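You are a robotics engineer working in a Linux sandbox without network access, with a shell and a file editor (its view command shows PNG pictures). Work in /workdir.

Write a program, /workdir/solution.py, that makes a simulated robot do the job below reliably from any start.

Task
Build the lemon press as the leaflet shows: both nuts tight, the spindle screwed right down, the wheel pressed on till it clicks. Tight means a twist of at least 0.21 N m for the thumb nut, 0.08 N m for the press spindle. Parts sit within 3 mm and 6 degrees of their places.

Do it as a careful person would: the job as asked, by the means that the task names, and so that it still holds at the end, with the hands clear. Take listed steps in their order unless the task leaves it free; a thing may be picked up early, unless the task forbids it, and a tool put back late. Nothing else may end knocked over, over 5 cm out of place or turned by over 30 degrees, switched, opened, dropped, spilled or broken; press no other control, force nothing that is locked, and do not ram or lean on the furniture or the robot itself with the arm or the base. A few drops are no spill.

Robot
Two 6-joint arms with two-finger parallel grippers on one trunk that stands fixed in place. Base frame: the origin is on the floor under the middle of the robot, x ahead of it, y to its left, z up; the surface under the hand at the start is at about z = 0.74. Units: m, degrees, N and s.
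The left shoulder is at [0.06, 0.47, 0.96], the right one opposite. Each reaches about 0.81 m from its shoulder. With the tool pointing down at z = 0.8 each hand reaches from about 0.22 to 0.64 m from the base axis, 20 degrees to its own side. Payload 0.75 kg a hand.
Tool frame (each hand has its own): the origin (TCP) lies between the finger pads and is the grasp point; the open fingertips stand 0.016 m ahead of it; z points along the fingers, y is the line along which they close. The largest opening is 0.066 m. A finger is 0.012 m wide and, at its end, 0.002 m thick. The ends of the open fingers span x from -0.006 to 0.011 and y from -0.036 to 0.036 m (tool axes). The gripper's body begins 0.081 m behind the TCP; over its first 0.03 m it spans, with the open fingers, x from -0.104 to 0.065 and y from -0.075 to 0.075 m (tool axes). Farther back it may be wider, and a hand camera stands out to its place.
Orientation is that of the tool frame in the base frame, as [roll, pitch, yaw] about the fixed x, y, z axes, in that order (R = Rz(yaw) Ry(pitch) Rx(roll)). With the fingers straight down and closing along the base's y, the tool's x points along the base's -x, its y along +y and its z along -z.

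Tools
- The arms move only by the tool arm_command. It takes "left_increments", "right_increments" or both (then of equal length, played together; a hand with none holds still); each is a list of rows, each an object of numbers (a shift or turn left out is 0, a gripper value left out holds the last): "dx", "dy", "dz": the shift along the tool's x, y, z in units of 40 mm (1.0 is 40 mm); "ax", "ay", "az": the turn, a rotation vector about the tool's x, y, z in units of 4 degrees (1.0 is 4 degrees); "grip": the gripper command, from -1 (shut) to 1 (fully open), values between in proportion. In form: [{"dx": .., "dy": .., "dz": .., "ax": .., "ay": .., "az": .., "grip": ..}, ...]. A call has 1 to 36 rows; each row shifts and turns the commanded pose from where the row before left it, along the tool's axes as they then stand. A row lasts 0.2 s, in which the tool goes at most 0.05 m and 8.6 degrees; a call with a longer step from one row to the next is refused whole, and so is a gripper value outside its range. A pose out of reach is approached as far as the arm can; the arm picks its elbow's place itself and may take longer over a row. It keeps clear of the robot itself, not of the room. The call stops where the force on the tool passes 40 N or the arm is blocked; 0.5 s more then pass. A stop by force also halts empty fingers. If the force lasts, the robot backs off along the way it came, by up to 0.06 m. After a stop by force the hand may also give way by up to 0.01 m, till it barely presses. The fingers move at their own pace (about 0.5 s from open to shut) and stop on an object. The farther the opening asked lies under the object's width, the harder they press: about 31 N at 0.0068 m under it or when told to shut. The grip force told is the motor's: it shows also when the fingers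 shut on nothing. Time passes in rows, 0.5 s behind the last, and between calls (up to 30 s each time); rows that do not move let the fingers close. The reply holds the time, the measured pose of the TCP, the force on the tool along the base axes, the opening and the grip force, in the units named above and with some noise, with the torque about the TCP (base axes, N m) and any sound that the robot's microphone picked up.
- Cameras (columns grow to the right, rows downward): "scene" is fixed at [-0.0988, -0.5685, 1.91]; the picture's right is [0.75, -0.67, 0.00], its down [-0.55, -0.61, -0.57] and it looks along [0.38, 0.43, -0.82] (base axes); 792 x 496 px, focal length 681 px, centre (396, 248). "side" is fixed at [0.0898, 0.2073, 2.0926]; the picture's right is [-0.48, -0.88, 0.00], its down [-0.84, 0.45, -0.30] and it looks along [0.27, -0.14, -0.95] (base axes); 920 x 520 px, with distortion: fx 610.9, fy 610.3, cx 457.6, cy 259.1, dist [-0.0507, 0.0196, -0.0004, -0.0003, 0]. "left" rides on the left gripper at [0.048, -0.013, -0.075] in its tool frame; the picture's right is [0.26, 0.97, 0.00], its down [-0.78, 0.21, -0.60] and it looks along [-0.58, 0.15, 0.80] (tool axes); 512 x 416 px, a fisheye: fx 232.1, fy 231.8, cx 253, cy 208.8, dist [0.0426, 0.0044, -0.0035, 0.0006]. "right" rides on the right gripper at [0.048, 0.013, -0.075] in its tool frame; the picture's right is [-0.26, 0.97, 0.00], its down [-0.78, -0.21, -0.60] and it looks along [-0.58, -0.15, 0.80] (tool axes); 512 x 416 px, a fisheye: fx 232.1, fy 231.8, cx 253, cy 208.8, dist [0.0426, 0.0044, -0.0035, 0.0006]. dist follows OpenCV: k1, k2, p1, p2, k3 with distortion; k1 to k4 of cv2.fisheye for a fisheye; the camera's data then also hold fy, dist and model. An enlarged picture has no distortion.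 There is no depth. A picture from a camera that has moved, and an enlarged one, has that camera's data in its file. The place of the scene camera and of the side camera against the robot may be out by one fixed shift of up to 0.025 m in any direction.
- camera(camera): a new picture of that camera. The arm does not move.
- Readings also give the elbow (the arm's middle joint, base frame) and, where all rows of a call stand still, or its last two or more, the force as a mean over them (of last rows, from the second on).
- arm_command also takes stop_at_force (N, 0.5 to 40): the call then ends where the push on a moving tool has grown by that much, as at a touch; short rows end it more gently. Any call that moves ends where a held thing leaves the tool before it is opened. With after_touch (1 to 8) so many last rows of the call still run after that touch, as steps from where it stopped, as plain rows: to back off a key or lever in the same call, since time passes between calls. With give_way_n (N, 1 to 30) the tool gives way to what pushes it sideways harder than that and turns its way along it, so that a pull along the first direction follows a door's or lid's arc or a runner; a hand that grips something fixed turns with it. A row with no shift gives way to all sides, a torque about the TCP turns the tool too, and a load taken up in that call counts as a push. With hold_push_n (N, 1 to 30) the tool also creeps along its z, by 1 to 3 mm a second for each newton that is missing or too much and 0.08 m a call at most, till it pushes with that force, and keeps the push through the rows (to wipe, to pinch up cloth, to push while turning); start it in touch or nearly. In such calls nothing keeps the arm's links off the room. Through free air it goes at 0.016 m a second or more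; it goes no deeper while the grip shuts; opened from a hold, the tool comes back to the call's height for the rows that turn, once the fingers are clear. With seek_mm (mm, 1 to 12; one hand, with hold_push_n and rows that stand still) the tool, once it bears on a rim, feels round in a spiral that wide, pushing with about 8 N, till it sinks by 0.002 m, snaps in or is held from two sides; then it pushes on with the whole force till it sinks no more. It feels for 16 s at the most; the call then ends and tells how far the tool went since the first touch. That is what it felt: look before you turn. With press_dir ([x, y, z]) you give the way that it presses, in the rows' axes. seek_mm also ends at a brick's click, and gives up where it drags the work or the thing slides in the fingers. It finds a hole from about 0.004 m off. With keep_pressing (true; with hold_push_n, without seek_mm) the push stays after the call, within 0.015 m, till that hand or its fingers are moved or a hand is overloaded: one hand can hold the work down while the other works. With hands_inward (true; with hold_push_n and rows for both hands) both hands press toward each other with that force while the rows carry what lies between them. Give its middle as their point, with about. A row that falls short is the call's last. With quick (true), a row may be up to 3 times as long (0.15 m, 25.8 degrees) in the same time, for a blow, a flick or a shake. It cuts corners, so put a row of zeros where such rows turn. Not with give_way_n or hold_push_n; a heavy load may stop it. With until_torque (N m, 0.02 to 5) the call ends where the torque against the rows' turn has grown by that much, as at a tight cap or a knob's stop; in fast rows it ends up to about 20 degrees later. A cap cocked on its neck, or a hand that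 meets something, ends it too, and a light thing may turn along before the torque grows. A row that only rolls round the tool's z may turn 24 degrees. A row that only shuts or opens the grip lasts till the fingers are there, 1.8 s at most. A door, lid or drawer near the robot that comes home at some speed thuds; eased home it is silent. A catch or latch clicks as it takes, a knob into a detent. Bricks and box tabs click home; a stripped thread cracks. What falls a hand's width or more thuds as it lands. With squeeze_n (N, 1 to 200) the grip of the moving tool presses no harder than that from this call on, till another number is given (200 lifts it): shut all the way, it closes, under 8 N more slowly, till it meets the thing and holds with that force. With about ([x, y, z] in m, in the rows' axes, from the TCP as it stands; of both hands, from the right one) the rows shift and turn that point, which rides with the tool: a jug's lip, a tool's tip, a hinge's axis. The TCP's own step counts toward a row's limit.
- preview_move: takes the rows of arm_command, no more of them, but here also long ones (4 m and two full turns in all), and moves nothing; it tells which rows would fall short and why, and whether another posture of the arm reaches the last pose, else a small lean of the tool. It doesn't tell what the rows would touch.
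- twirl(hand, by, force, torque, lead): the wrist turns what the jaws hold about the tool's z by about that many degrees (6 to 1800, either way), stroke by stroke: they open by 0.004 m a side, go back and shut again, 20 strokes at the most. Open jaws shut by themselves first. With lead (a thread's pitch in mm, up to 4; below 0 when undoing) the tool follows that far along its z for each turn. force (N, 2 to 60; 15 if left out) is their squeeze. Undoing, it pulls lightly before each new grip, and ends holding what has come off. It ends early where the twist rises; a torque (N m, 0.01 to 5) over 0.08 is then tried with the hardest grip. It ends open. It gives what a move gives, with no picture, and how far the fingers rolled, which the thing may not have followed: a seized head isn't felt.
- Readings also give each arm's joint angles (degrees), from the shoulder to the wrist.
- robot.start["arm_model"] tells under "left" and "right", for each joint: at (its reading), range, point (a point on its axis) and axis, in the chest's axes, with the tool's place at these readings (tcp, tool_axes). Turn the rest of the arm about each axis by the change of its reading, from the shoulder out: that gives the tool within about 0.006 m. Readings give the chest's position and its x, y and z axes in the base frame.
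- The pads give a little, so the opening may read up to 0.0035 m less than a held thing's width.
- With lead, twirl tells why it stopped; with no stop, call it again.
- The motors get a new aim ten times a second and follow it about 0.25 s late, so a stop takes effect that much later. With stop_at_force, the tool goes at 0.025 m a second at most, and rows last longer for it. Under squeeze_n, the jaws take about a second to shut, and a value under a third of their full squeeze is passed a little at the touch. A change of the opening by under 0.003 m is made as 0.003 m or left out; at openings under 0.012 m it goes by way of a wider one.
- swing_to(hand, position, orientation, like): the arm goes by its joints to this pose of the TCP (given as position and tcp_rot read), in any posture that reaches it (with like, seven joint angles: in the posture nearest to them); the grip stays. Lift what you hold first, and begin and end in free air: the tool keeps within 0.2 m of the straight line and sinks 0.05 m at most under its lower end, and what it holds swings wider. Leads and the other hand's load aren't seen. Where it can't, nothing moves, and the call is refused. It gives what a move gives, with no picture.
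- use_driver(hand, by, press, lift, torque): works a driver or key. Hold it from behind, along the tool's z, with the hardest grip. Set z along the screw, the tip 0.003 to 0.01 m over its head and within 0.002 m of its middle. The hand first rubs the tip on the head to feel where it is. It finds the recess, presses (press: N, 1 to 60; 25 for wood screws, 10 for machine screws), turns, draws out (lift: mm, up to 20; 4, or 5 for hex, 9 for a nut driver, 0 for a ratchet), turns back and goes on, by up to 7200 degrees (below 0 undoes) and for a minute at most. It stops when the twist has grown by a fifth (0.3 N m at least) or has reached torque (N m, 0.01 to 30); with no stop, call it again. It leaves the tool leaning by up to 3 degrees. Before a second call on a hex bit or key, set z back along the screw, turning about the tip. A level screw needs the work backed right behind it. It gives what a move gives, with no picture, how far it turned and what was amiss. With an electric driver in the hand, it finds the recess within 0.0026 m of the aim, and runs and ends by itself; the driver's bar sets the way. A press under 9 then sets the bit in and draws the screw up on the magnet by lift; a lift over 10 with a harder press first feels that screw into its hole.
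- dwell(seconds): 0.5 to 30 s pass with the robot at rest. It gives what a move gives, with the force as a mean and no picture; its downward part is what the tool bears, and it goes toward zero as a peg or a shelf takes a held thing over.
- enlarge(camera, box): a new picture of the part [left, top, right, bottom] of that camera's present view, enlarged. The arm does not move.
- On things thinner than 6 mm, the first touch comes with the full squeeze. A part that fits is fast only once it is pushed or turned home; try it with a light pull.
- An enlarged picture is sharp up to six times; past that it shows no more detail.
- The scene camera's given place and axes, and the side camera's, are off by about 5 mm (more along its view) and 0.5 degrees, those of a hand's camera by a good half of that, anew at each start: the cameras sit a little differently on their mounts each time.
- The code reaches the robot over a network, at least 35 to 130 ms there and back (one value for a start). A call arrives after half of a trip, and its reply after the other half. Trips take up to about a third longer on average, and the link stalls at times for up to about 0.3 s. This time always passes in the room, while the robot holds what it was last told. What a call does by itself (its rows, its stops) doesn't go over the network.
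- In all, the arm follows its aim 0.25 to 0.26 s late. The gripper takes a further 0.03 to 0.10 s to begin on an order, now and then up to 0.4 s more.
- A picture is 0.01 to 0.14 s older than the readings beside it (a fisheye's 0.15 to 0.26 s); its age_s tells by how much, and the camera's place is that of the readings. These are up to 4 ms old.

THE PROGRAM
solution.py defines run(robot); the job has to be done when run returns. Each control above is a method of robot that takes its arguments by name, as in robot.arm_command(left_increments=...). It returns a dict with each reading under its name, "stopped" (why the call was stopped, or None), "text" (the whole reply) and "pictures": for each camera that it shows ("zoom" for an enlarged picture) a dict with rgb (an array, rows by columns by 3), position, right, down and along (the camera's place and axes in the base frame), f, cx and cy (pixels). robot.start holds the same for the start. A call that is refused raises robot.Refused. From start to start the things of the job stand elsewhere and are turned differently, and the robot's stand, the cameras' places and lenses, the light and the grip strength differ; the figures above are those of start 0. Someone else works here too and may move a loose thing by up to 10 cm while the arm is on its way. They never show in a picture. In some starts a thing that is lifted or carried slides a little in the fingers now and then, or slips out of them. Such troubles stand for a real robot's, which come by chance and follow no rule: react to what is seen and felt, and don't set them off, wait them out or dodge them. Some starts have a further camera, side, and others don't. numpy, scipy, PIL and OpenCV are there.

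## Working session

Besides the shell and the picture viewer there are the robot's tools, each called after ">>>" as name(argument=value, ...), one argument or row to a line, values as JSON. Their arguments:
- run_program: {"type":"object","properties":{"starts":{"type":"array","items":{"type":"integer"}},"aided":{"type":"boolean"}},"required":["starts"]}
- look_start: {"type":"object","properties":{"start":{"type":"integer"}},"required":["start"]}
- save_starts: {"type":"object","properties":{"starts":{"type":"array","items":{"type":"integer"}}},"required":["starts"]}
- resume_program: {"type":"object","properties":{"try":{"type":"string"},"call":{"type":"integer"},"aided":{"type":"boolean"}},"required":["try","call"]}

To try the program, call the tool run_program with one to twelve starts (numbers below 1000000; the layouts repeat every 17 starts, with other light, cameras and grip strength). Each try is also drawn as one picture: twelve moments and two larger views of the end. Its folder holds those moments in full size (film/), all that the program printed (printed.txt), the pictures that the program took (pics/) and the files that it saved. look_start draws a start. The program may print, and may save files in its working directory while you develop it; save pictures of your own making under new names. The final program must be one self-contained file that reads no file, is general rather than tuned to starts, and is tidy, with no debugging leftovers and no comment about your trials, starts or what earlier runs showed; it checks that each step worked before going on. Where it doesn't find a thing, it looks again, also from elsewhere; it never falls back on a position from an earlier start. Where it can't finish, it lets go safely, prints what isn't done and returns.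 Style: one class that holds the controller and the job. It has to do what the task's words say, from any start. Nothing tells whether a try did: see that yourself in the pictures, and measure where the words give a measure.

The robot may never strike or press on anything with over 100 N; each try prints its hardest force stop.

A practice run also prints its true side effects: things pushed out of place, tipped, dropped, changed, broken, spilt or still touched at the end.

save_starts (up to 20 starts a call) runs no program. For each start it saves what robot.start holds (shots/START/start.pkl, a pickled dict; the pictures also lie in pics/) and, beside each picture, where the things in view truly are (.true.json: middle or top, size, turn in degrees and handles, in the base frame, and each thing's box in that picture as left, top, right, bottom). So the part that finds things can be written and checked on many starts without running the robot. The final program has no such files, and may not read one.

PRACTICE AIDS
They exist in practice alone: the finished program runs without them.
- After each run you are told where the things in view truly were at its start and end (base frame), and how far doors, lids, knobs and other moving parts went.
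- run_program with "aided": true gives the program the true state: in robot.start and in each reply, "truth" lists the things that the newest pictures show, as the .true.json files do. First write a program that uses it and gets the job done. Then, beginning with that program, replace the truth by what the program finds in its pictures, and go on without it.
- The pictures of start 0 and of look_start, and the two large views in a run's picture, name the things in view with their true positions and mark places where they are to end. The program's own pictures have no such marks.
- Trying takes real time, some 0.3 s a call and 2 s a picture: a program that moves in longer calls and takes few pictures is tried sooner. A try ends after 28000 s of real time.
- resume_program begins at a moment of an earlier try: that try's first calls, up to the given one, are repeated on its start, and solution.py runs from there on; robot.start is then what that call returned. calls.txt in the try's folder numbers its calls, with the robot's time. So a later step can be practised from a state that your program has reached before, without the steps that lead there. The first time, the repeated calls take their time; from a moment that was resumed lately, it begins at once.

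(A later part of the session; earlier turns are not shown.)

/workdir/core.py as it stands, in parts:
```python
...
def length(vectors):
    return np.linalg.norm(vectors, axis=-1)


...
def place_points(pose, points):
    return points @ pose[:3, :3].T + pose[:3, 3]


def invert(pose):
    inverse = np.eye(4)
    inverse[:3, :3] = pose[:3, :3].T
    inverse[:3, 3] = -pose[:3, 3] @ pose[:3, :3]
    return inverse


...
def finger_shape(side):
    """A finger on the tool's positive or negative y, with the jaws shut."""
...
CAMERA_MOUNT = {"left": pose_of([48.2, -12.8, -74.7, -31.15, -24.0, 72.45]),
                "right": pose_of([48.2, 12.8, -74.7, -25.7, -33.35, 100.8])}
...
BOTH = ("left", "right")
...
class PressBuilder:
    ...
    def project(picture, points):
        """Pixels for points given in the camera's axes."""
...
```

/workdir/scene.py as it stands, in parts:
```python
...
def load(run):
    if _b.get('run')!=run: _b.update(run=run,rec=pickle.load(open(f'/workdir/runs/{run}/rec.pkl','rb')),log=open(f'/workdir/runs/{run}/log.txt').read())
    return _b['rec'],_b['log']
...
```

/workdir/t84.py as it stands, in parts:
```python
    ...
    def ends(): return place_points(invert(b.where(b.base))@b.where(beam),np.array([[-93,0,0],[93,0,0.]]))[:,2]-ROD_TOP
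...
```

>>> run_program(
  starts=[119,120,121,122,123,124,125,126,127,128],
)

```text
start 119: the program ran to its end; ended at 1354 s after 887 calls; force stops 0; side effects: none; picture: runs/031_start119/film.png
truly, at the start (base frame, m): press base middle [0.472, -0.002, 0.808], turned -91.0 degrees; juice pan middle [0.352, -0.215, 0.75], turned -93.0 degrees; stave middle [0.392, 0.359, 0.777], turned -98.0 degrees; stave middle [0.388, 0.325, 0.777], turned -98.0 degrees; stave middle [0.383, 0.291, 0.777], turned -98.0 degrees; stave middle [0.378, 0.258, 0.777], turned -98.0 degrees; stave middle [0.374, 0.224, 0.777], turned -98.0 degrees; stave middle [0.444, 0.352, 0.777], turned -98.0 degrees; stave middle [0.439, 0.318, 0.777], turned -98.0 degrees; stave middle [0.435, 0.284, 0.777], turned -98.0 degrees; stave middle [0.43, 0.251, 0.777], turned -98.0 degrees; stave middle [0.425, 0.217, 0.777], turned -98.0 degrees; spacer tube middle [0.652, -0.284, 0.792], turned -102.0 degrees; spacer tube middle [0.641, -0.338, 0.792], turned -102.0 degrees; hoop middle [0.54, 0.233, 0.747], turned -82.0 degrees; press ram middle [0.587, 0.356, 0.774], turned 172.0 degrees
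truly, at the end (base frame, m): press base middle [0.386, 0.039, 0.808], turned -88.0 degrees; juice pan middle [0.374, 0.039, 0.762], turned -88.0 degrees; stave middle [0.421, 0.017, 0.788], turned -124.0 degrees; stave middle [0.4, 0.002, 0.788], turned -160.0 degrees; stave middle [0.376, 0.001, 0.788], turned -16.0 degrees; stave middle [0.355, 0.016, 0.788], turned -52.0 degrees; stave middle [0.347, 0.038, 0.788], turned -88.0 degrees; stave middle [0.354, 0.062, 0.788], turned -124.0 degrees; stave middle [0.373, 0.077, 0.788], turned -160.0 degrees; stave middle [0.398, 0.078, 0.788], turned -16.0 degrees; stave middle [0.419, 0.064, 0.788], turned -52.0 degrees; stave middle [0.427, 0.041, 0.788], turned -88.0 degrees; spacer tube middle [0.383, 0.132, 0.798], turned -29.0 degrees; spacer tube middle [0.389, -0.053, 0.798], turned -59.0 degrees; hoop middle [0.387, 0.039, 0.815], turned -106.0 degrees; press ram middle [0.388, 0.038, 0.802], turned 129.0 degrees
The press is built.

start 120: the program ran to its end; ended at 1615 s after 1019 calls; force stops 0; side effects: none; picture: runs/031_start120/film.png
truly, at the start (base frame, m): press base middle [0.467, 0.124, 0.808], turned -87.0 degrees; juice pan middle [0.346, -0.124, 0.75], turned 103.0 degrees; stave middle [0.296, 0.436, 0.777], turned -94.0 degrees; stave middle [0.294, 0.402, 0.777], turned -94.0 degrees; stave middle [0.292, 0.368, 0.777], turned -94.0 degrees; stave middle [0.289, 0.334, 0.777], turned -94.0 degrees; stave middle [0.287, 0.3, 0.777], turned -94.0 degrees; stave middle [0.348, 0.432, 0.777], turned -94.0 degrees; stave middle [0.346, 0.398, 0.777], turned -94.0 degrees; stave middle [0.344, 0.364, 0.777], turned -94.0 degrees; stave middle [0.341, 0.33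, 0.777], turned -94.0 degrees; stave middle [0.339, 0.297, 0.777], turned -94.0 degrees; spacer tube middle [0.591, -0.131, 0.792], turned -89.0 degrees; spacer tube middle [0.592, -0.186, 0.792], turned -89.0 degrees; hoop middle [0.483, 0.375, 0.747], turned -80.0 degrees; press ram middle [0.625, 0.464, 0.774], turned 156.0 degrees
truly, at the end (base frame, m): press base middle [0.32, 0.008, 0.808], turned -87.0 degrees; juice pan middle [0.308, 0.007, 0.762], turned -87.0 degrees; stave middle [0.355, -0.014, 0.788], turned -124.0 degrees; stave middle [0.336, -0.03, 0.788], turned -159.0 degrees; stave middle [0.311, -0.031, 0.788], turned -16.0 degrees; stave middle [0.29, -0.017, 0.788], turned -51.0 degrees; stave middle [0.281, 0.006, 0.788], turned -87.0 degrees; stave middle [0.288, 0.03, 0.788], turned -123.0 degrees; stave middle [0.307, 0.045, 0.788], turned -160.0 degrees; stave middle [0.332, 0.046, 0.788], turned 164.0 degrees; stave middle [0.353, 0.033, 0.788], turned -52.0 degrees; stave middle [0.361, 0.01, 0.788], turned -87.0 degrees; spacer tube middle [0.316, 0.101, 0.798], turned -57.0 degrees; spacer tube middle [0.325, -0.085, 0.798], turned -58.0 degrees; hoop middle [0.321, 0.008, 0.815], turned -123.0 degrees; press ram middle [0.323, 0.007, 0.802], turned 100.0 degrees
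The press is built.

start 121: the program ran to its end; ended at 1468 s after 966 calls; force stops 0; side effects: none; picture: runs/031_start121/film.png
truly, at the start (base frame, m): press base middle [0.478, 0.066, 0.808], turned -92.0 degrees; juice pan middle [0.385, -0.155, 0.75], turned -89.0 degrees; stave middle [0.289, 0.386, 0.777], turned -76.0 degrees; stave middle [0.298, 0.353, 0.777], turned -76.0 degrees; stave middle [0.306, 0.32, 0.777], turned -76.0 degrees; stave middle [0.314, 0.287, 0.777], turned -76.0 degrees; stave middle [0.323, 0.254, 0.777], turned -76.0 degrees; stave middle [0.34, 0.399, 0.777], turned -76.0 degrees; stave middle [0.348, 0.366, 0.777], turned -76.0 degrees; stave middle [0.356, 0.333, 0.777], turned -76.0 degrees; stave middle [0.365, 0.3, 0.777], turned -76.0 degrees; stave middle [0.373, 0.267, 0.777], turned -76.0 degrees; spacer tube middle [0.595, -0.161, 0.792], turned -82.0 degrees; spacer tube middle [0.602, -0.216, 0.792], turned -82.0 degrees; hoop middle [0.488, 0.328, 0.747], turned -37.0 degrees; press ram middle [0.631, 0.422, 0.774], turned 47.0 degrees
truly, at the end (base frame, m): press base middle [0.333, 0.058, 0.808], turned -90.0 degrees; juice pan middle [0.319, 0.058, 0.762], turned -90.0 degrees; stave middle [0.365, 0.034, 0.788], turned -126.0 degrees; stave middle [0.345, 0.02, 0.788], turned 18.0 degrees; stave middle [0.32, 0.02, 0.788], turned -18.0 degrees; stave middle [0.301, 0.035, 0.788], turned -54.0 degrees; stave middle [0.293, 0.058, 0.788], turned -90.0 degrees; stave middle [0.3, 0.081, 0.788], turned -126.0 degrees; stave middle [0.32, 0.097, 0.788], turned 18.0 degrees; stave middle [0.344, 0.097, 0.788], turned -18.0 degrees; stave middle [0.365, 0.083, 0.788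], turned -54.0 degrees; stave middle [0.373, 0.058, 0.788], turned -90.0 degrees; spacer tube middle [0.332, 0.151, 0.798], turned -30.0 degrees; spacer tube middle [0.333, -0.035, 0.798], turned -45.0 degrees; hoop middle [0.333, 0.058, 0.815], turned -83.0 degrees; press ram middle [0.334, 0.057, 0.802], turned -12.0 degrees
The press is built.

start 122: the program ran to its end; ended at 1469 s after 897 calls; force stops 0; side effects: none; picture: runs/031_start122/film.png
truly, at the start (base frame, m): press base middle [0.457, 0.071, 0.808], turned -97.0 degrees; juice pan middle [0.404, -0.213, 0.75], turned -60.0 degrees; stave middle [0.304, 0.418, 0.777], turned -86.0 degrees; stave middle [0.306, 0.384, 0.777], turned -86.0 degrees; stave middle [0.309, 0.35, 0.777], turned -86.0 degrees; stave middle [0.311, 0.316, 0.777], turned -86.0 degrees; stave middle [0.313, 0.282, 0.777], turned -86.0 degrees; stave middle [0.356, 0.421, 0.777], turned -86.0 degrees; stave middle [0.358, 0.387, 0.777], turned -86.0 degrees; stave middle [0.36, 0.353, 0.777], turned -86.0 degrees; stave middle [0.363, 0.319, 0.777], turned -86.0 degrees; stave middle [0.365, 0.286, 0.777], turned -86.0 degrees; spacer tube middle [0.647, -0.189, 0.792], turned -61.0 degrees; spacer tube middle [0.674, -0.237, 0.792], turned -61.0 degrees; hoop middle [0.489, 0.261, 0.747], turned -92.0 degrees; press ram middle [0.476, 0.422, 0.774], turned 33.0 degrees
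truly, at the end (base frame, m): press base middle [0.329, 0.017, 0.808], turned -90.0 degrees; juice pan middle [0.316, 0.018, 0.762], turned -90.0 degrees; stave middle [0.362, -0.006, 0.788], turned -126.0 degrees; stave middle [0.341, -0.021, 0.788], turned -162.0 degrees; stave middle [0.316, -0.021, 0.788], turned -18.0 degrees; stave middle [0.296, -0.006, 0.788], turned -56.0 degrees; stave middle [0.289, 0.018, 0.788], turned -91.0 degrees; stave middle [0.297, 0.041, 0.788], turned -127.0 degrees; stave middle [0.316, 0.056, 0.788], turned -162.0 degrees; stave middle [0.341, 0.056, 0.788], turned -18.0 degrees; stave middle [0.362, 0.041, 0.788], turned -54.0 degrees; stave middle [0.369, 0.017, 0.788], turned -90.0 degrees; spacer tube middle [0.329, 0.11, 0.798], turned -15.0 degrees; spacer tube middle [0.33, -0.076, 0.798], turned -45.0 degrees; hoop middle [0.33, 0.018, 0.815], turned -124.0 degrees; press ram middle [0.33, 0.016, 0.802], turned -13.0 degrees
The press is built.

start 123: the program ran to its end; ended at 1431 s after 937 calls; force stops 0; side effects: none; picture: runs/031_start123/film.png
truly, at the start (base frame, m): press base middle [0.474, 0.135, 0.808], turned -90.0 degrees; juice pan middle [0.476, -0.103, 0.75], turned 92.0 degrees; stave middle [0.353, 0.448, 0.777], turned -65.0 degrees; stave middle [0.367, 0.417, 0.777], turned -65.0 degrees; stave middle [0.382, 0.386, 0.777], turned -65.0 degrees; stave middle [0.396, 0.356, 0.777], turned -65.0 degrees; stave middle [0.411, 0.325, 0.777], turned -65.0 degrees; stave middle [0.4, 0.47, 0.777], turned -65.0 degrees; stave middle [0.414, 0.439, 0.777], turned -65.0 degrees; stave middle [0.429, 0.409, 0.777], turned -65.0 degrees; stave middle [0.443, 0.378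, 0.777], turned -65.0 degrees; stave middle [0.458, 0.347, 0.777], turned -65.0 degrees; spacer tube middle [0.645, -0.156, 0.792], turned -70.0 degrees; spacer tube middle [0.663, -0.208, 0.792], turned -70.0 degrees; hoop middle [0.562, 0.32, 0.747], turned -95.0 degrees; press ram middle [0.576, 0.445, 0.774], turned 66.0 degrees
truly, at the end (base frame, m): press base middle [0.375, 0.043, 0.808], turned -92.0 degrees; juice pan middle [0.363, 0.043, 0.762], turned -92.0 degrees; stave middle [0.407, 0.017, 0.788], turned -128.0 degrees; stave middle [0.386, 0.004, 0.788], turned 15.0 degrees; stave middle [0.362, 0.005, 0.788], turned -20.0 degrees; stave middle [0.342, 0.02, 0.788], turned -56.0 degrees; stave middle [0.335, 0.044, 0.788], turned -92.0 degrees; stave middle [0.344, 0.067, 0.788], turned -128.0 degrees; stave middle [0.365, 0.081, 0.788], turned 16.0 degrees; stave middle [0.389, 0.08, 0.788], turned -20.0 degrees; stave middle [0.409, 0.064, 0.788], turned -56.0 degrees; stave middle [0.416, 0.041, 0.788], turned -92.0 degrees; spacer tube middle [0.378, 0.136, 0.798], turned -32.0 degrees; spacer tube middle [0.372, -0.05, 0.798], turned -62.0 degrees; hoop middle [0.375, 0.041, 0.815], turned -127.0 degrees; press ram middle [0.377, 0.041, 0.802], turned 18.0 degrees
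The press is built.

start 124: the program ran to its end; ended at 1462 s after 977 calls; force stops 0; side effects: none; picture: runs/031_start124/film.png
truly, at the start (base frame, m): press base middle [0.446, 0.052, 0.808], turned -87.0 degrees; juice pan middle [0.362, -0.186, 0.75], turned -92.0 degrees; stave middle [0.355, 0.379, 0.777], turned -90.0 degrees; stave middle [0.355, 0.345, 0.777], turned -90.0 degrees; stave middle [0.354, 0.311, 0.777], turned -90.0 degrees; stave middle [0.354, 0.277, 0.777], turned -90.0 degrees; stave middle [0.354, 0.243, 0.777], turned -90.0 degrees; stave middle [0.407, 0.379, 0.777], turned -90.0 degrees; stave middle [0.407, 0.345, 0.777], turned -90.0 degrees; stave middle [0.406, 0.311, 0.777], turned -90.0 degrees; stave middle [0.406, 0.277, 0.777], turned -90.0 degrees; stave middle [0.406, 0.243, 0.777], turned -90.0 degrees; spacer tube middle [0.666, -0.169, 0.792], turned -90.0 degrees; spacer tube middle [0.666, -0.224, 0.792], turned -90.0 degrees; hoop middle [0.506, 0.256, 0.747], turned 83.0 degrees; press ram middle [0.567, 0.446, 0.774], turned 46.0 degrees
truly, at the end (base frame, m): press base middle [0.336, 0.027, 0.808], turned -91.0 degrees; juice pan middle [0.324, 0.027, 0.762], turned -91.0 degrees; stave middle [0.369, 0.003, 0.788], turned -127.0 degrees; stave middle [0.348, -0.011, 0.788], turned -163.0 degrees; stave middle [0.324, -0.011, 0.788], turned -19.0 degrees; stave middle [0.304, 0.005, 0.788], turned -55.0 degrees; stave middle [0.297, 0.028, 0.788], turned -92.0 degrees; stave middle [0.305, 0.051, 0.788], turned -128.0 degrees; stave middle [0.325, 0.065, 0.788], turned -163.0 degrees; stave middle [0.349, 0.065, 0.788], turned -19.0 degrees; stave middle [0.37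, 0.05, 0.788], turned -55.0 degrees; stave middle [0.377, 0.027, 0.788], turned -91.0 degrees; spacer tube middle [0.337, 0.12, 0.798], turned -60.0 degrees; spacer tube middle [0.335, -0.066, 0.798], turned -76.0 degrees; hoop middle [0.337, 0.026, 0.815], turned 51.0 degrees; press ram middle [0.337, 0.026, 0.802], turned -15.0 degrees
The press is built.

start 125: the program ran to its end; ended at 1568 s after 1059 calls; force stops 0; side effects: none; picture: runs/031_start125/film.png
truly, at the start (base frame, m): press base middle [0.513, -0.034, 0.808], turned -87.0 degrees; juice pan middle [0.423, -0.256, 0.75], turned -76.0 degrees; stave middle [0.348, 0.265, 0.777], turned -89.0 degrees; stave middle [0.349, 0.231, 0.777], turned -89.0 degrees; stave middle [0.35, 0.197, 0.777], turned -89.0 degrees; stave middle [0.35, 0.163, 0.777], turned -89.0 degrees; stave middle [0.351, 0.129, 0.777], turned -89.0 degrees; stave middle [0.4, 0.267, 0.777], turned -89.0 degrees; stave middle [0.401, 0.233, 0.777], turned -89.0 degrees; stave middle [0.402, 0.199, 0.777], turned -89.0 degrees; stave middle [0.402, 0.165, 0.777], turned -89.0 degrees; stave middle [0.403, 0.131, 0.777], turned -89.0 degrees; spacer tube middle [0.661, -0.319, 0.792], turned -94.0 degrees; spacer tube middle [0.657, -0.374, 0.792], turned -94.0 degrees; hoop middle [0.532, 0.188, 0.747], turned -63.0 degrees; press ram middle [0.628, 0.332, 0.774], turned -6.0 degrees
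truly, at the end (base frame, m): press base middle [0.355, -0.015, 0.808], turned -90.0 degrees; juice pan middle [0.341, -0.014, 0.762], turned -91.0 degrees; stave middle [0.387, -0.039, 0.788], turned -127.0 degrees; stave middle [0.367, -0.053, 0.788], turned -163.0 degrees; stave middle [0.342, -0.052, 0.788], turned -18.0 degrees; stave middle [0.322, -0.037, 0.788], turned -55.0 degrees; stave middle [0.315, -0.014, 0.788], turned -91.0 degrees; stave middle [0.322, 0.01, 0.788], turned -127.0 degrees; stave middle [0.342, 0.024, 0.788], turned 17.0 degrees; stave middle [0.367, 0.024, 0.788], turned -19.0 degrees; stave middle [0.387, 0.009, 0.788], turned -55.0 degrees; stave middle [0.395, -0.015, 0.788], turned -91.0 degrees; spacer tube middle [0.356, 0.079, 0.798], turned -45.0 degrees; spacer tube middle [0.354, -0.107, 0.798], turned -45.0 degrees; hoop middle [0.355, -0.015, 0.815], turned -96.0 degrees; press ram middle [0.356, -0.016, 0.802], turned -51.0 degrees
The press is built.

start 126: the program ran to its end; ended at 1550 s after 975 calls; force stops 0; side effects: none; picture: runs/031_start126/film.png
truly, at the start (base frame, m): press base middle [0.5, 0.007, 0.808], turned -97.0 degrees; juice pan middle [0.376, -0.239, 0.75], turned 91.0 degrees; stave middle [0.375, 0.343, 0.777], turned -88.0 degrees; stave middle [0.377, 0.309, 0.777], turned -88.0 degrees; stave middle [0.378, 0.276, 0.777], turned -88.0 degrees; stave middle [0.379, 0.242, 0.777], turned -88.0 degrees; stave middle [0.381, 0.208, 0.777], turned -88.0 degrees; stave middle [0.427, 0.345, 0.777], turned -88.0 degrees; stave middle [0.429, 0.311, 0.777], turned -88.0 degrees; stave middle [0.43, 0.278, 0.777], turned -88.0 degrees; stave middle [0.431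, 0.244, 0.777], turned -88.0 degrees; stave middle [0.432, 0.21, 0.777], turned -88.0 degrees; spacer tube middle [0.71, -0.204, 0.792], turned -104.0 degrees; spacer tube middle [0.697, -0.257, 0.792], turned -104.0 degrees; hoop middle [0.551, 0.238, 0.747], turned -83.0 degrees; press ram middle [0.622, 0.36, 0.774], turned -75.0 degrees
truly, at the end (base frame, m): press base middle [0.378, 0.039, 0.808], turned -89.0 degrees; juice pan middle [0.365, 0.038, 0.762], turned -89.0 degrees; stave middle [0.411, 0.015, 0.788], turned -125.0 degrees; stave middle [0.391, 0.0, 0.788], turned 19.0 degrees; stave middle [0.366, 0.0, 0.788], turned -17.0 degrees; stave middle [0.346, 0.014, 0.788], turned -53.0 degrees; stave middle [0.338, 0.038, 0.788], turned -89.0 degrees; stave middle [0.345, 0.061, 0.788], turned -125.0 degrees; stave middle [0.366, 0.076, 0.788], turned 19.0 degrees; stave middle [0.39, 0.076, 0.788], turned -17.0 degrees; stave middle [0.41, 0.062, 0.788], turned -53.0 degrees; stave middle [0.418, 0.039, 0.788], turned -88.0 degrees; spacer tube middle [0.377, 0.132, 0.798], turned -59.0 degrees; spacer tube middle [0.379, -0.054, 0.798], turned -105.0 degrees; hoop middle [0.378, 0.037, 0.815], turned -110.0 degrees; press ram middle [0.378, 0.037, 0.802], turned -120.0 degrees
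The press is built.

start 127: the program ran to its end; ended at 1574 s after 968 calls; force stops 0; side effects: none; picture: runs/031_start127/film.png
truly, at the start (base frame, m): press base middle [0.461, 0.17, 0.808], turned -105.0 degrees; juice pan middle [0.347, -0.054, 0.75], turned 91.0 degrees; stave middle [0.295, 0.481, 0.777], turned -79.0 degrees; stave middle [0.302, 0.447, 0.777], turned -79.0 degrees; stave middle [0.308, 0.414, 0.777], turned -79.0 degrees; stave middle [0.315, 0.38, 0.777], turned -79.0 degrees; stave middle [0.321, 0.347, 0.777], turned -79.0 degrees; stave middle [0.346, 0.491, 0.777], turned -79.0 degrees; stave middle [0.353, 0.457, 0.777], turned -79.0 degrees; stave middle [0.359, 0.424, 0.777], turned -79.0 degrees; stave middle [0.366, 0.39, 0.777], turned -79.0 degrees; stave middle [0.372, 0.357, 0.777], turned -79.0 degrees; spacer tube middle [0.601, -0.063, 0.792], turned -87.0 degrees; spacer tube middle [0.605, -0.118, 0.792], turned -87.0 degrees; hoop middle [0.491, 0.394, 0.747], turned -77.0 degrees; press ram middle [0.573, 0.517, 0.774], turned -55.0 degrees
truly, at the end (base frame, m): press base middle [0.332, 0.016, 0.808], turned -91.0 degrees; juice pan middle [0.319, 0.016, 0.762], turned -92.0 degrees; stave middle [0.364, -0.008, 0.788], turned -128.0 degrees; stave middle [0.343, -0.023, 0.788], turned -164.0 degrees; stave middle [0.319, -0.022, 0.788], turned -19.0 degrees; stave middle [0.299, -0.007, 0.788], turned -55.0 degrees; stave middle [0.292, 0.017, 0.788], turned -91.0 degrees; stave middle [0.3, 0.041, 0.788], turned -128.0 degrees; stave middle [0.321, 0.054, 0.788], turned -164.0 degrees; stave middle [0.345, 0.053, 0.788], turned -20.0 degrees; stave middle [0.365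, 0.038, 0.788], turned -56.0 degrees; stave middle [0.372, 0.015, 0.788], turned -92.0 degrees; spacer tube middle [0.334, 0.109, 0.798], turned -61.0 degrees; spacer tube middle [0.33, -0.077, 0.798], turned -46.0 degrees; hoop middle [0.332, 0.015, 0.815], turned -123.0 degrees; press ram middle [0.332, 0.015, 0.802], turned -119.0 degrees
The press is built.

start 128: the program ran to its end; ended at 1557 s after 974 calls; force stops 0; side effects: none; picture: runs/031_start128/film.png
truly, at the start (base frame, m): press base middle [0.45, 0.054, 0.808], turned -88.0 degrees; juice pan middle [0.365, -0.183, 0.75], turned -89.0 degrees; stave middle [0.317, 0.382, 0.777], turned -95.0 degrees; stave middle [0.314, 0.349, 0.777], turned -95.0 degrees; stave middle [0.31, 0.315, 0.777], turned -95.0 degrees; stave middle [0.307, 0.281, 0.777], turned -95.0 degrees; stave middle [0.304, 0.247, 0.777], turned -95.0 degrees; stave middle [0.368, 0.378, 0.777], turned -95.0 degrees; stave middle [0.365, 0.344, 0.777], turned -95.0 degrees; stave middle [0.362, 0.31, 0.777], turned -95.0 degrees; stave middle [0.359, 0.276, 0.777], turned -95.0 degrees; stave middle [0.356, 0.242, 0.777], turned -95.0 degrees; spacer tube middle [0.631, -0.181, 0.792], turned -70.0 degrees; spacer tube middle [0.65, -0.233, 0.792], turned -70.0 degrees; hoop middle [0.502, 0.294, 0.747], turned 75.0 degrees; press ram middle [0.544, 0.431, 0.774], turned -117.0 degrees
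truly, at the end (base frame, m): press base middle [0.332, 0.029, 0.808], turned -91.0 degrees; juice pan middle [0.319, 0.029, 0.762], turned -91.0 degrees; stave middle [0.364, 0.004, 0.788], turned -127.0 degrees; stave middle [0.343, -0.01, 0.788], turned -163.0 degrees; stave middle [0.318, -0.009, 0.788], turned -20.0 degrees; stave middle [0.299, 0.006, 0.788], turned -56.0 degrees; stave middle [0.292, 0.03, 0.788], turned -91.0 degrees; stave middle [0.3, 0.054, 0.788], turned -127.0 degrees; stave middle [0.321, 0.067, 0.788], turned -163.0 degrees; stave middle [0.345, 0.066, 0.788], turned -19.0 degrees; stave middle [0.365, 0.051, 0.788], turned -55.0 degrees; stave middle [0.372, 0.028, 0.788], turned -91.0 degrees; spacer tube middle [0.334, 0.123, 0.798], turned -31.0 degrees; spacer tube middle [0.329, -0.063, 0.798], turned -47.0 degrees; hoop middle [0.331, 0.028, 0.815], turned 44.0 degrees; press ram middle [0.333, 0.027, 0.802], turned -177.0 degrees
The press is built.
```

```bash
cd /workdir; ls runs/031_start119 runs/031_start119/film; ls runs/031_start119/pics | wc -l; ls runs/031_start119/pics | tail -4; tail -12 runs/031_start119/calls.txt | cut -c1-250; cat runs/031_start119/printed.txt
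```

```text
runs/031_start119:
calls.txt
film
film.png
pics
printed.txt
solution.py

runs/031_start119/film:
00_0s.png
01_40s.png
02_108s.png
03_156s.png
04_220s.png
05_306s.png
06_473s.png
07_650s.png
08_848s.png
09_999s.png
10_1175s.png
11_1354s.png
414
933_right.json
933_right.png
942_right.json
942_right.png
876 1337.4 s camera
877 1338.7 s arm_command
878 1340.0 s arm_command
879 1341.4 s arm_command
880 1342.8 s arm_command
881 1344.1 s arm_command
882 1345.5 s arm_command
883 1346.5 s arm_command
884 1348.5 s arm_command
885 1348.5 s camera
886 1349.8 s swing_to
887 1353.8 s arm_command
The press is built.
```

View /workdir/runs/031_start119/film.png

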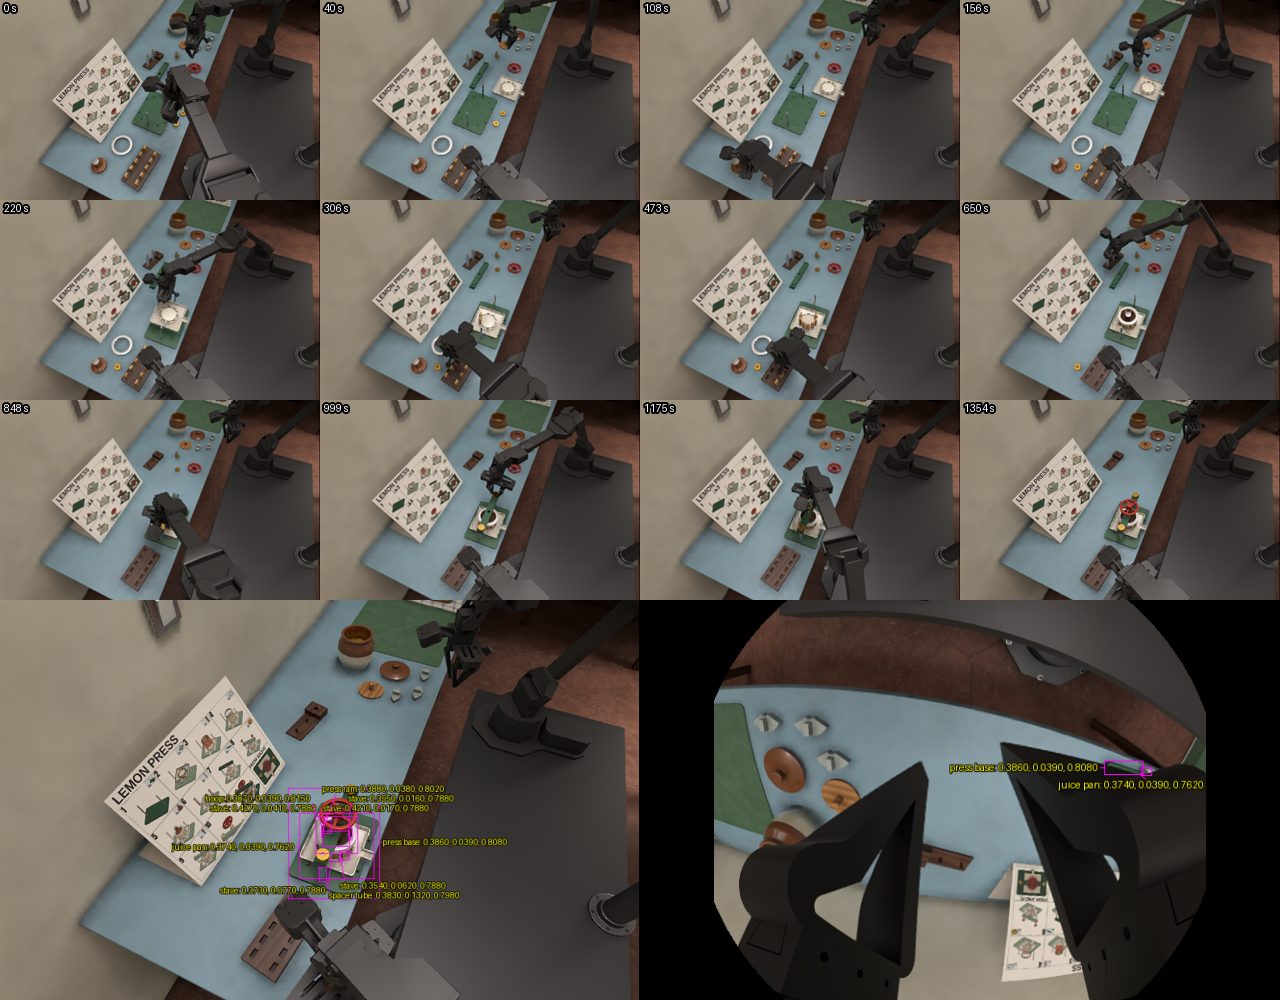

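```bash
cd /workdir && cat > ends.py <<'EOF'
import sys,glob,cv2,numpy as np
rows=[]
for d in sorted(glob.glob(f'runs/{sys.argv[1]}_start*')):
    f=cv2.imread(sorted(glob.glob(d+'/film/*.png'))[-1])
    hsv=cv2.cvtColor(f,cv2.COLOR_BGR2HSV); b,g,r=np.moveaxis(f.astype(int),2,0)
    red=np.uint8((r>2.2*g)&(r>110)&(r>2.0*b)); red=cv2.blur(red.astype(np.float32),(41,41)); y,x=np.unravel_index(red.argmax(),red.shape)
    h=f.shape[0]//7; F=cv2.copyMakeBorder(f,200,200,200,200,0); c=F[200+y-h+h//3:200+y+h+h//3,200+x-h:200+x+h]
    c=cv2.resize(c,(300,300),interpolation=cv2.INTER_CUBIC)
    ps=sorted(glob.glob(d+'/pics/*.png'),key=lambda p:int(p.split('/')[-1].split('_')[0]))
    p=cv2.resize(cv2.imread(ps[-1])[:,48:464],(300,300),interpolation=cv2.INTER_AREA)
    t=np.vstack([c,p]); cv2.putText(t,d.split('start')[1],(4,20),0,.7,(0,255,255),2); rows.append(t)
while len(rows)%5: rows.append(0*rows[0])
cv2.imwrite('v/ends.png',np.vstack([np.hstack(rows[k:k+5]) for k in range(0,len(rows),5)])); print(f.shape)
EOF
python3 ends.py 031
```

```text
(400, 640, 3)
```

View /workdir/v/ends.png

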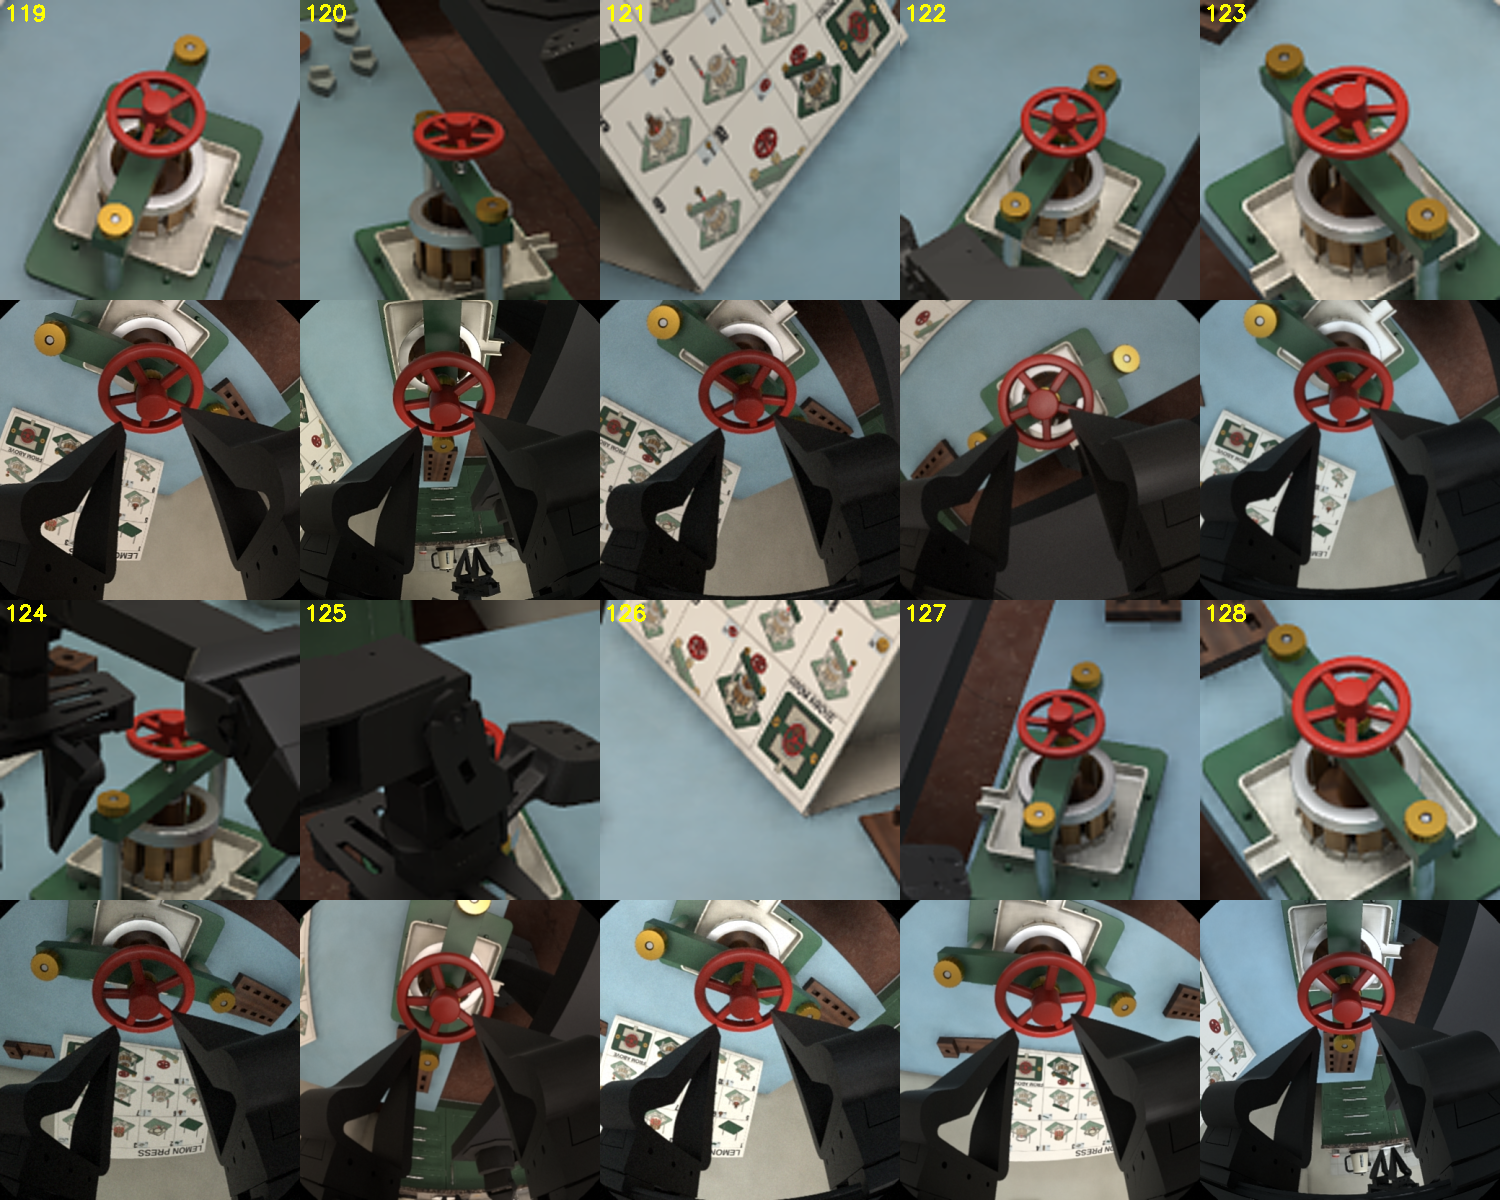

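```bash
cd /workdir && python3 - <<'EOF'
import cv2,numpy as np
ims=[cv2.imread(f'runs/031_start{s}/film.png')[600:] for s in (121,124,125,126)]
cv2.imwrite('v/a.png',np.vstack(ims))
EOF
```

```text
(no output)
```

View /workdir/v/a.png

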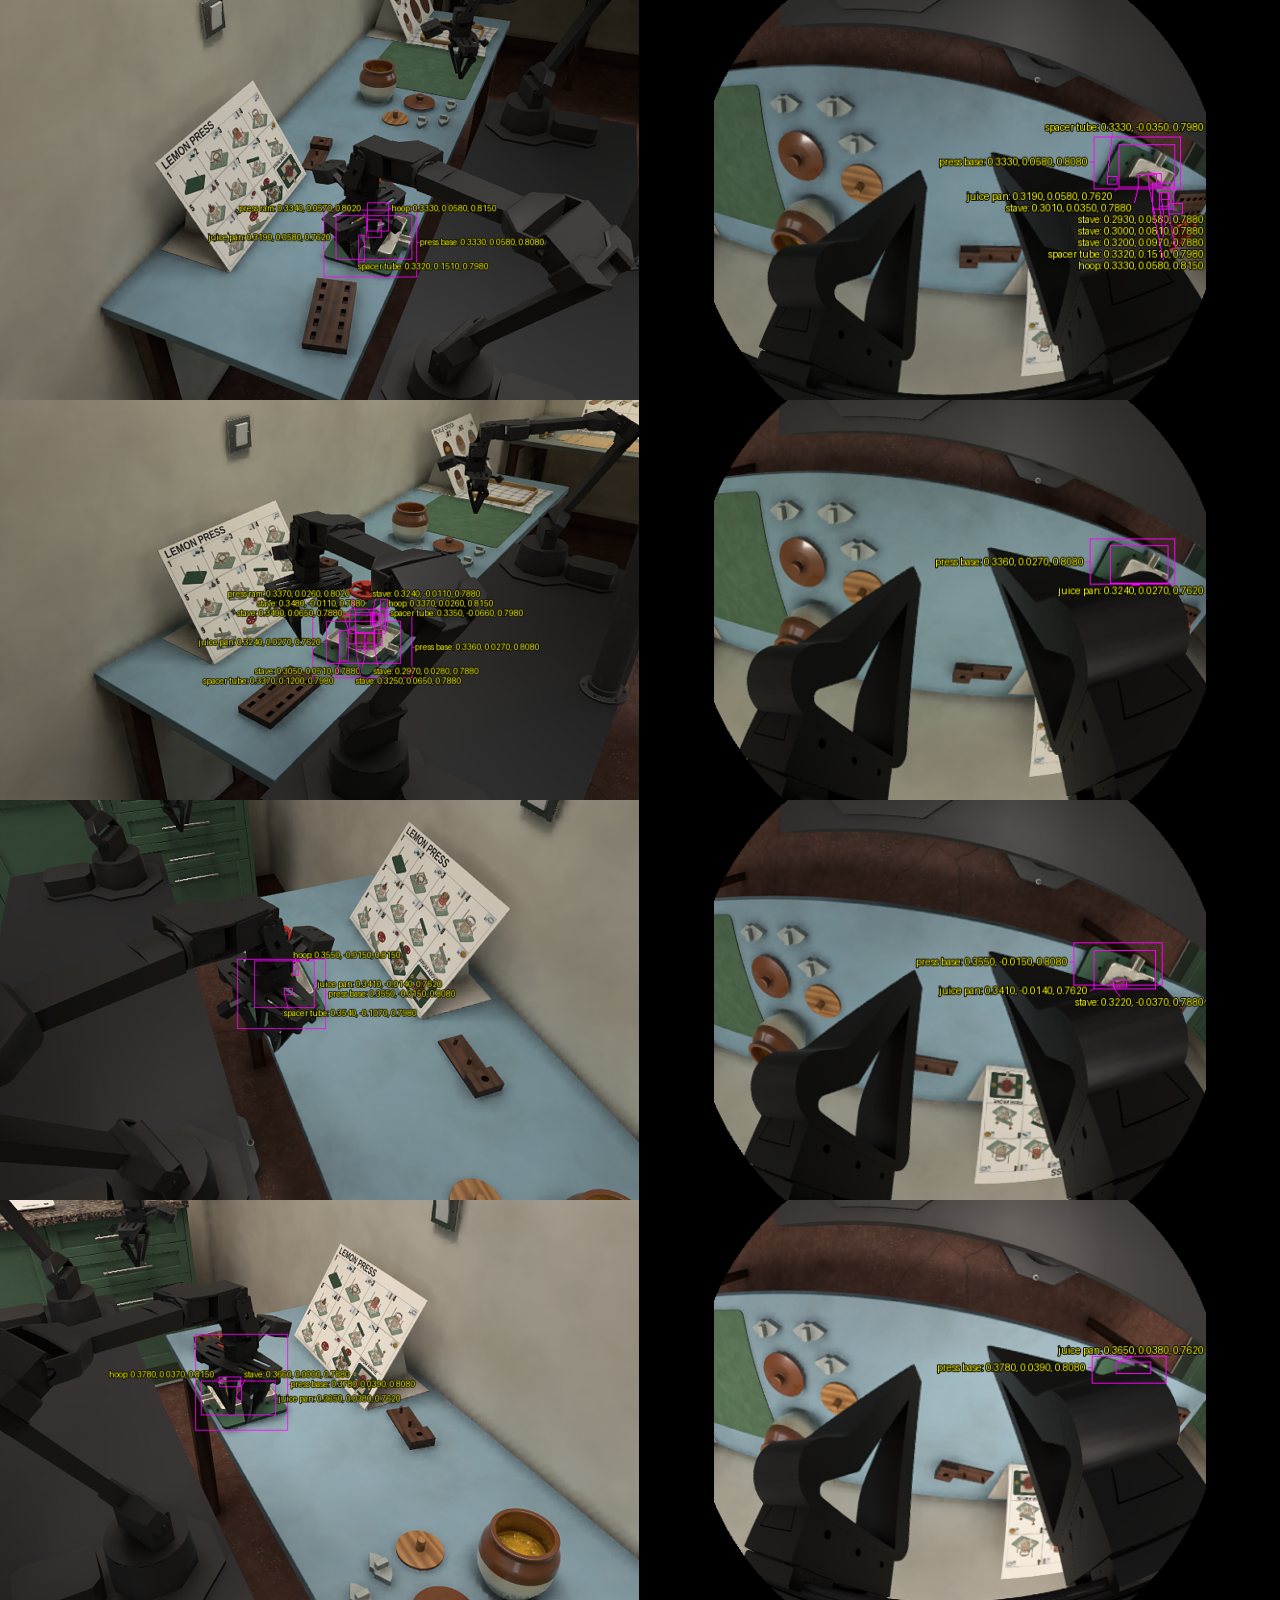

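```bash
cd /workdir && export OMP_NUM_THREADS=1 && cat runs/031_start119/pics/933_right.json | head -c 900; echo; cat > shut.py <<'EOF'
"""pictures of a final run in which the fingers are (nearly) shut"""
import sys,glob,json,cv2,numpy as np
from core import *
F={s:finger_shape(s) for s in (-1,1)}
def mask(pic,side,op):
    m=np.zeros((416,512),np.uint8); T=invert(CAMERA_MOUNT[side])
    for s in F:
        c=F[s].solids[0][0]+[0,s*op/2,0]
        cv2.fillConvexPoly(m,cv2.convexHull(np.int32(PressBuilder.project(pic,place_points(T,c)))),1)
    return m
for d in sorted(glob.glob(f'runs/{sys.argv[1]}_start*')):
    ps=sorted(glob.glob(d+'/pics/*.png'),key=lambda p:int(p.split('/')[-1].split('_')[0])); M={}; out=[]
    for p in ps:
        n,side=p.split('/')[-1][:-4].split('_')
        if side not in BOTH: continue
        pic=json.load(open(p[:-3]+'json'))
        if side not in M: M[side]=[mask(pic,side,o) for o in (0,9)]
        im=cv2.imread(p).max(axis=2); a,b=M[side]
        gap=cv2.erode(np.uint8((a>0)&(b==0)),np.ones((3,3)))>0; gap[260:]=0
        dark=(im[gap]<75).mean()
        if dark>.8: out.append(f'{n}{side[0]}')
    print(d[-3:],len(ps),' '.join(out))
EOF
python3 shut.py 031
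```

```text
{"position": [0.3263, 0.0031, 0.9878], "right": [-0.5463, 0.8347, 0.0694], "down": [0.5355, 0.2843, 0.7952], "along": [0.644, 0.4716, -0.6023], "f": 232.1, "cx": 253.0, "cy": 208.8, "fy": 231.8, "dist": [0.0426, 0.0044, -0.0035, 0.0006], "model": "fisheye", "age_s": 0.163}
119 207 157r 540r 542r 545r 551r 689r
120 229 158r 162r 164r 170r 224l 302l 306l 322l 347l 355l 361l 381l 387l 402l 447l 452l 456l 462l 599r 601r 604r 608r 613r 615r 639l 778r 780r 786r 945l 959l 968l 977l 985l 995l 1003l 1012l 1022l
121 220 158r 160r 164r 170r 605r 607r 609r 616r 940l 970l
122 211 145r 147r 151r 157r 533r 535r 540r 543r 545r 549r 554r 568l 791l 825l 829l 836l 854l 861l 871l 882l 893l
123 220 148r 151r 153r 172r 174r 178r 184r 605r 607r 613r 883l
124 224 162r 164r 167r 174r 633r 635r 638r 645r 651r 656l 658l 663l 782r 785r 791r 925l 930l 939l 947l 970l 987l
125 260 145r 148r 151r 155r 410l 430l 435l 486l 641r 645r 647r 649r 655r 660r 787r 1001l
126 225 056l 167r 170r 173r 176r 984l
127 222 143l 146l 149l 155l 574r 576r 578r 584r 603l 892l 902l 910l 920l 926l 935l 943l 954l
128 220 050l 145r 148r 151r 158r 847l 882l 933l
```

```bash
cd /workdir && export OMP_NUM_THREADS=1 && cat > visits.py <<'EOF'
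"""visits of a final run: consecutive pictures of one hand at one place (capital = at the press)"""
import sys,glob,json,numpy as np
from core import *
for d in sorted(glob.glob(f'runs/{sys.argv[1]}_start*')):
    ps=sorted(glob.glob(d+'/pics/*.json'),key=lambda p:int(p.split('/')[-1].split('_')[0])); L=[]
    for p in ps:
        n,side=p.split('/')[-1][:-5].split('_')
        if side not in BOTH or int(n)==0: continue
        j=json.load(open(p)); T=np.eye(4); T[:3]=np.c_[j['right'],j['down'],j['along'],np.multiply(j['position'],1000)]
        L.append((int(n),side[0],(T@invert(CAMERA_MOUNT[side]))[:3,3]))
    press=L[-2][2]; G=[]
    for n,s,t in L[14:]:
        at=abs(t[0]-press[0])<75 and abs(t[1]-press[1])<125
        if G and G[-1][1]==s and G[-1][2]==at and (at or length((t-G[-1][3])[:2])<70): G[-1][4]+=1
        else: G.append([n,s,at,t,1])
    print(d[-3:],' '.join((f'[{n}]' if k%6==0 or c>7 else '')+(s.upper() if at else s)+str(c) for k,(n,s,at,t,c) in enumerate(G)))
EOF
python3 visits.py 031
```

```text
119 [44]L3 l3 R3 r3 l2 r2 [130]L1 R1 r3 R4 l3 L4 [192]l3 L4 l3 L4 l3 L4 [267]l3 L4 l3 L4 l3 L4 [340]l3 L4 l3 L4 l3 L4 [418]l3 L4 l3 L4 r3 R4 [504]r3 R4 r3 R4 l3 [571]L13 [675]r3 [689]R13 r3 R1 [804]L16 r3 [928]R4
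120 [44]l3 l3 R3 r3 l2 r2 [134]l1 R2 r6 R4 l2 R2 [204]l1 R1 l3 L4 l3 L4 [264]l3 L4 l3 L4 l3 L4 [337]l3 L5 l3 L4 l3 L4 [419]l3 L4 l3 L4 l3 L4 [499]l3 L4 r3 R4 r3 R4 [591]r3 R5 l1 L2 l3 [639]L14 [762]r3 [776]R13 r3 r6 R1 [920]L16 [1049]r3 R4
121 [44]L3 l3 R3 r3 l2 r2 [133]L1 R1 r1 r6 R4 l3 [191]L4 l3 L4 l3 [246]L9 l3 [291]L5 l3 L4 l3 L4 l3 [376]L6 l3 L4 l3 L5 l3 [470]L4 l3 L4 l3 L4 r3 [543]R4 r3 R4 r3 R4 l3 [635]L13 r3 [752]R13 r3 R1 [868]L16 [995]r3 R4
122 [44]L3 l3 R3 r3 l2 r2 [129]L1 R1 r3 R1 r3 l3 [176]L4 l3 L4 l3 L4 l3 [255]L4 l3 L4 l3 L4 l3 [329]L4 l3 L4 l3 L4 l3 [406]L4 l3 L4 l3 L4 r3 [481]R4 r3 R4 r3 R4 l3 [568]L13 r3 [681]R13 r3 R1 [791]L16 [920]r5 r2 R4
123 [44]L3 l3 R3 r3 l2 r2 [130]l1 R1 r3 r3 r3 R4 [194]l2 R2 L1 R1 l3 L4 [247]l3 L4 l3 L4 l3 L4 [322]l3 L4 l3 L4 l3 L4 [401]l3 L4 l3 L4 l3 L5 [476]l3 L4 l3 L4 r3 R4 [560]r3 R4 r3 R4 l3 [632]L13 [728]r3 [738]R13 r3 R1 [854]L16 r3 [977]R4
124 [44]L8 l3 R3 r3 l2 r2 [145]L1 R1 r3 R4 l3 L4 [211]l3 L4 l3 [246]L16 l3 L4 [344]l3 L4 l3 L4 l3 L4 [424]l3 L4 l3 L4 l3 L4 [502]l3 L4 l3 L4 r3 R4 [591]r3 R4 r3 R4 l3 [665]L13 [774]r3 [782]R13 r3 R1 [888]L16 r3 [1020]R4
125 [44]L3 l3 R3 r3 l2 r2 [122]L1 R1 r1 r6 R4 l3 [175]L4 l3 L4 l3 [227]L34 l3 [365]L4 l3 L4 l3 L4 l3 [438]L4 l3 L4 l3 L4 l3 [512]L4 l3 L4 l3 L4 r3 [590]R4 r3 R4 r3 R4 l3 [675]L13 r3 [787]R13 r3 R1 [904]L15 [953]R4 [968]L16 r3 R4
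126 [44]L9 l3 R3 r3 l2 r2 [144]L1 R1 r1 r3 r3 R4 [185]l3 L4 l3 L4 l3 L4 [266]l3 L4 l3 L4 l3 L4 [343]l3 L5 l3 L4 l3 L4 [429]l3 [439]L11 l3 L4 l3 L4 [546]r3 R4 r3 R4 r3 R4 [637]l3 [649]L13 r3 [769]R13 r3 R1 [890]L16 r3 R4
127 [44]l3 l3 R3 r3 l2 r2 [127]l1 R1 L3 l4 l2 R2 [191]L1 R1 l3 L4 l3 L4 [251]l3 L4 l3 L4 l3 L4 [332]l3 L4 l3 L4 l3 L4 [407]l3 L4 l3 L4 l3 L4 [479]l3 L4 r3 R4 r3 R4 [567]r3 R4 l3 [603]L13 r3 [715]R13 [818]r3 r6 R1 [857]L16 r3 R7
128 [44]L7 l3 R3 r3 l2 r2 [132]L1 R1 r3 R4 l3 L6 [212]l3 L4 l3 L4 l3 L4 [291]l3 L5 l3 L4 l3 L5 [383]l3 L4 l3 L4 l3 L4 [457]l3 L4 l3 L4 r3 R4 [544]r3 R4 r3 R4 l3 [613]L13 [713]r3 [726]R13 r3 R1 [847]L16 r3 [978]R9
```

```bash
cd /workdir && cat > sheet.py <<'EOF'
import sys,glob,cv2,numpy as np
"""sheet.py run lo hi [step] [crop x0,y0,x1,y1] [cols]"""
d=sys.argv[1]; lo,hi=int(sys.argv[2]),int(sys.argv[3]); st=int(sys.argv[4]) if len(sys.argv)>4 else 1
x0,y0,x1,y1=map(int,(sys.argv[5] if len(sys.argv)>5 else '130,60,370,300').split(',')); n=int(sys.argv[6]) if len(sys.argv)>6 else 6
ps=sorted(glob.glob(f'runs/{d}/pics/*.png'),key=lambda p:int(p.split('/')[-1].split('_')[0]))
T=[]
for p in [p for p in ps if lo<=int(p.split('/')[-1].split('_')[0])<=hi][::st]:
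    t=cv2.resize(cv2.imread(p)[y0:y1,x0:x1],(1440//n,1440//n*(y1-y0)//(x1-x0)),interpolation=cv2.INTER_CUBIC); cv2.putText(t,p.split('/')[-1][:-4],(3,14),0,.5,(0,255,255),1); T.append(t)
while len(T)%n: T.append(0*T[0])
cv2.imwrite('v/a.png',np.vstack([np.hstack(T[k:k+n]) for k in range(0,len(T),n)]))
EOF
python3 sheet.py 031_start125 227 362 1 150,80,370,300 7
```

```text
(no output)
```

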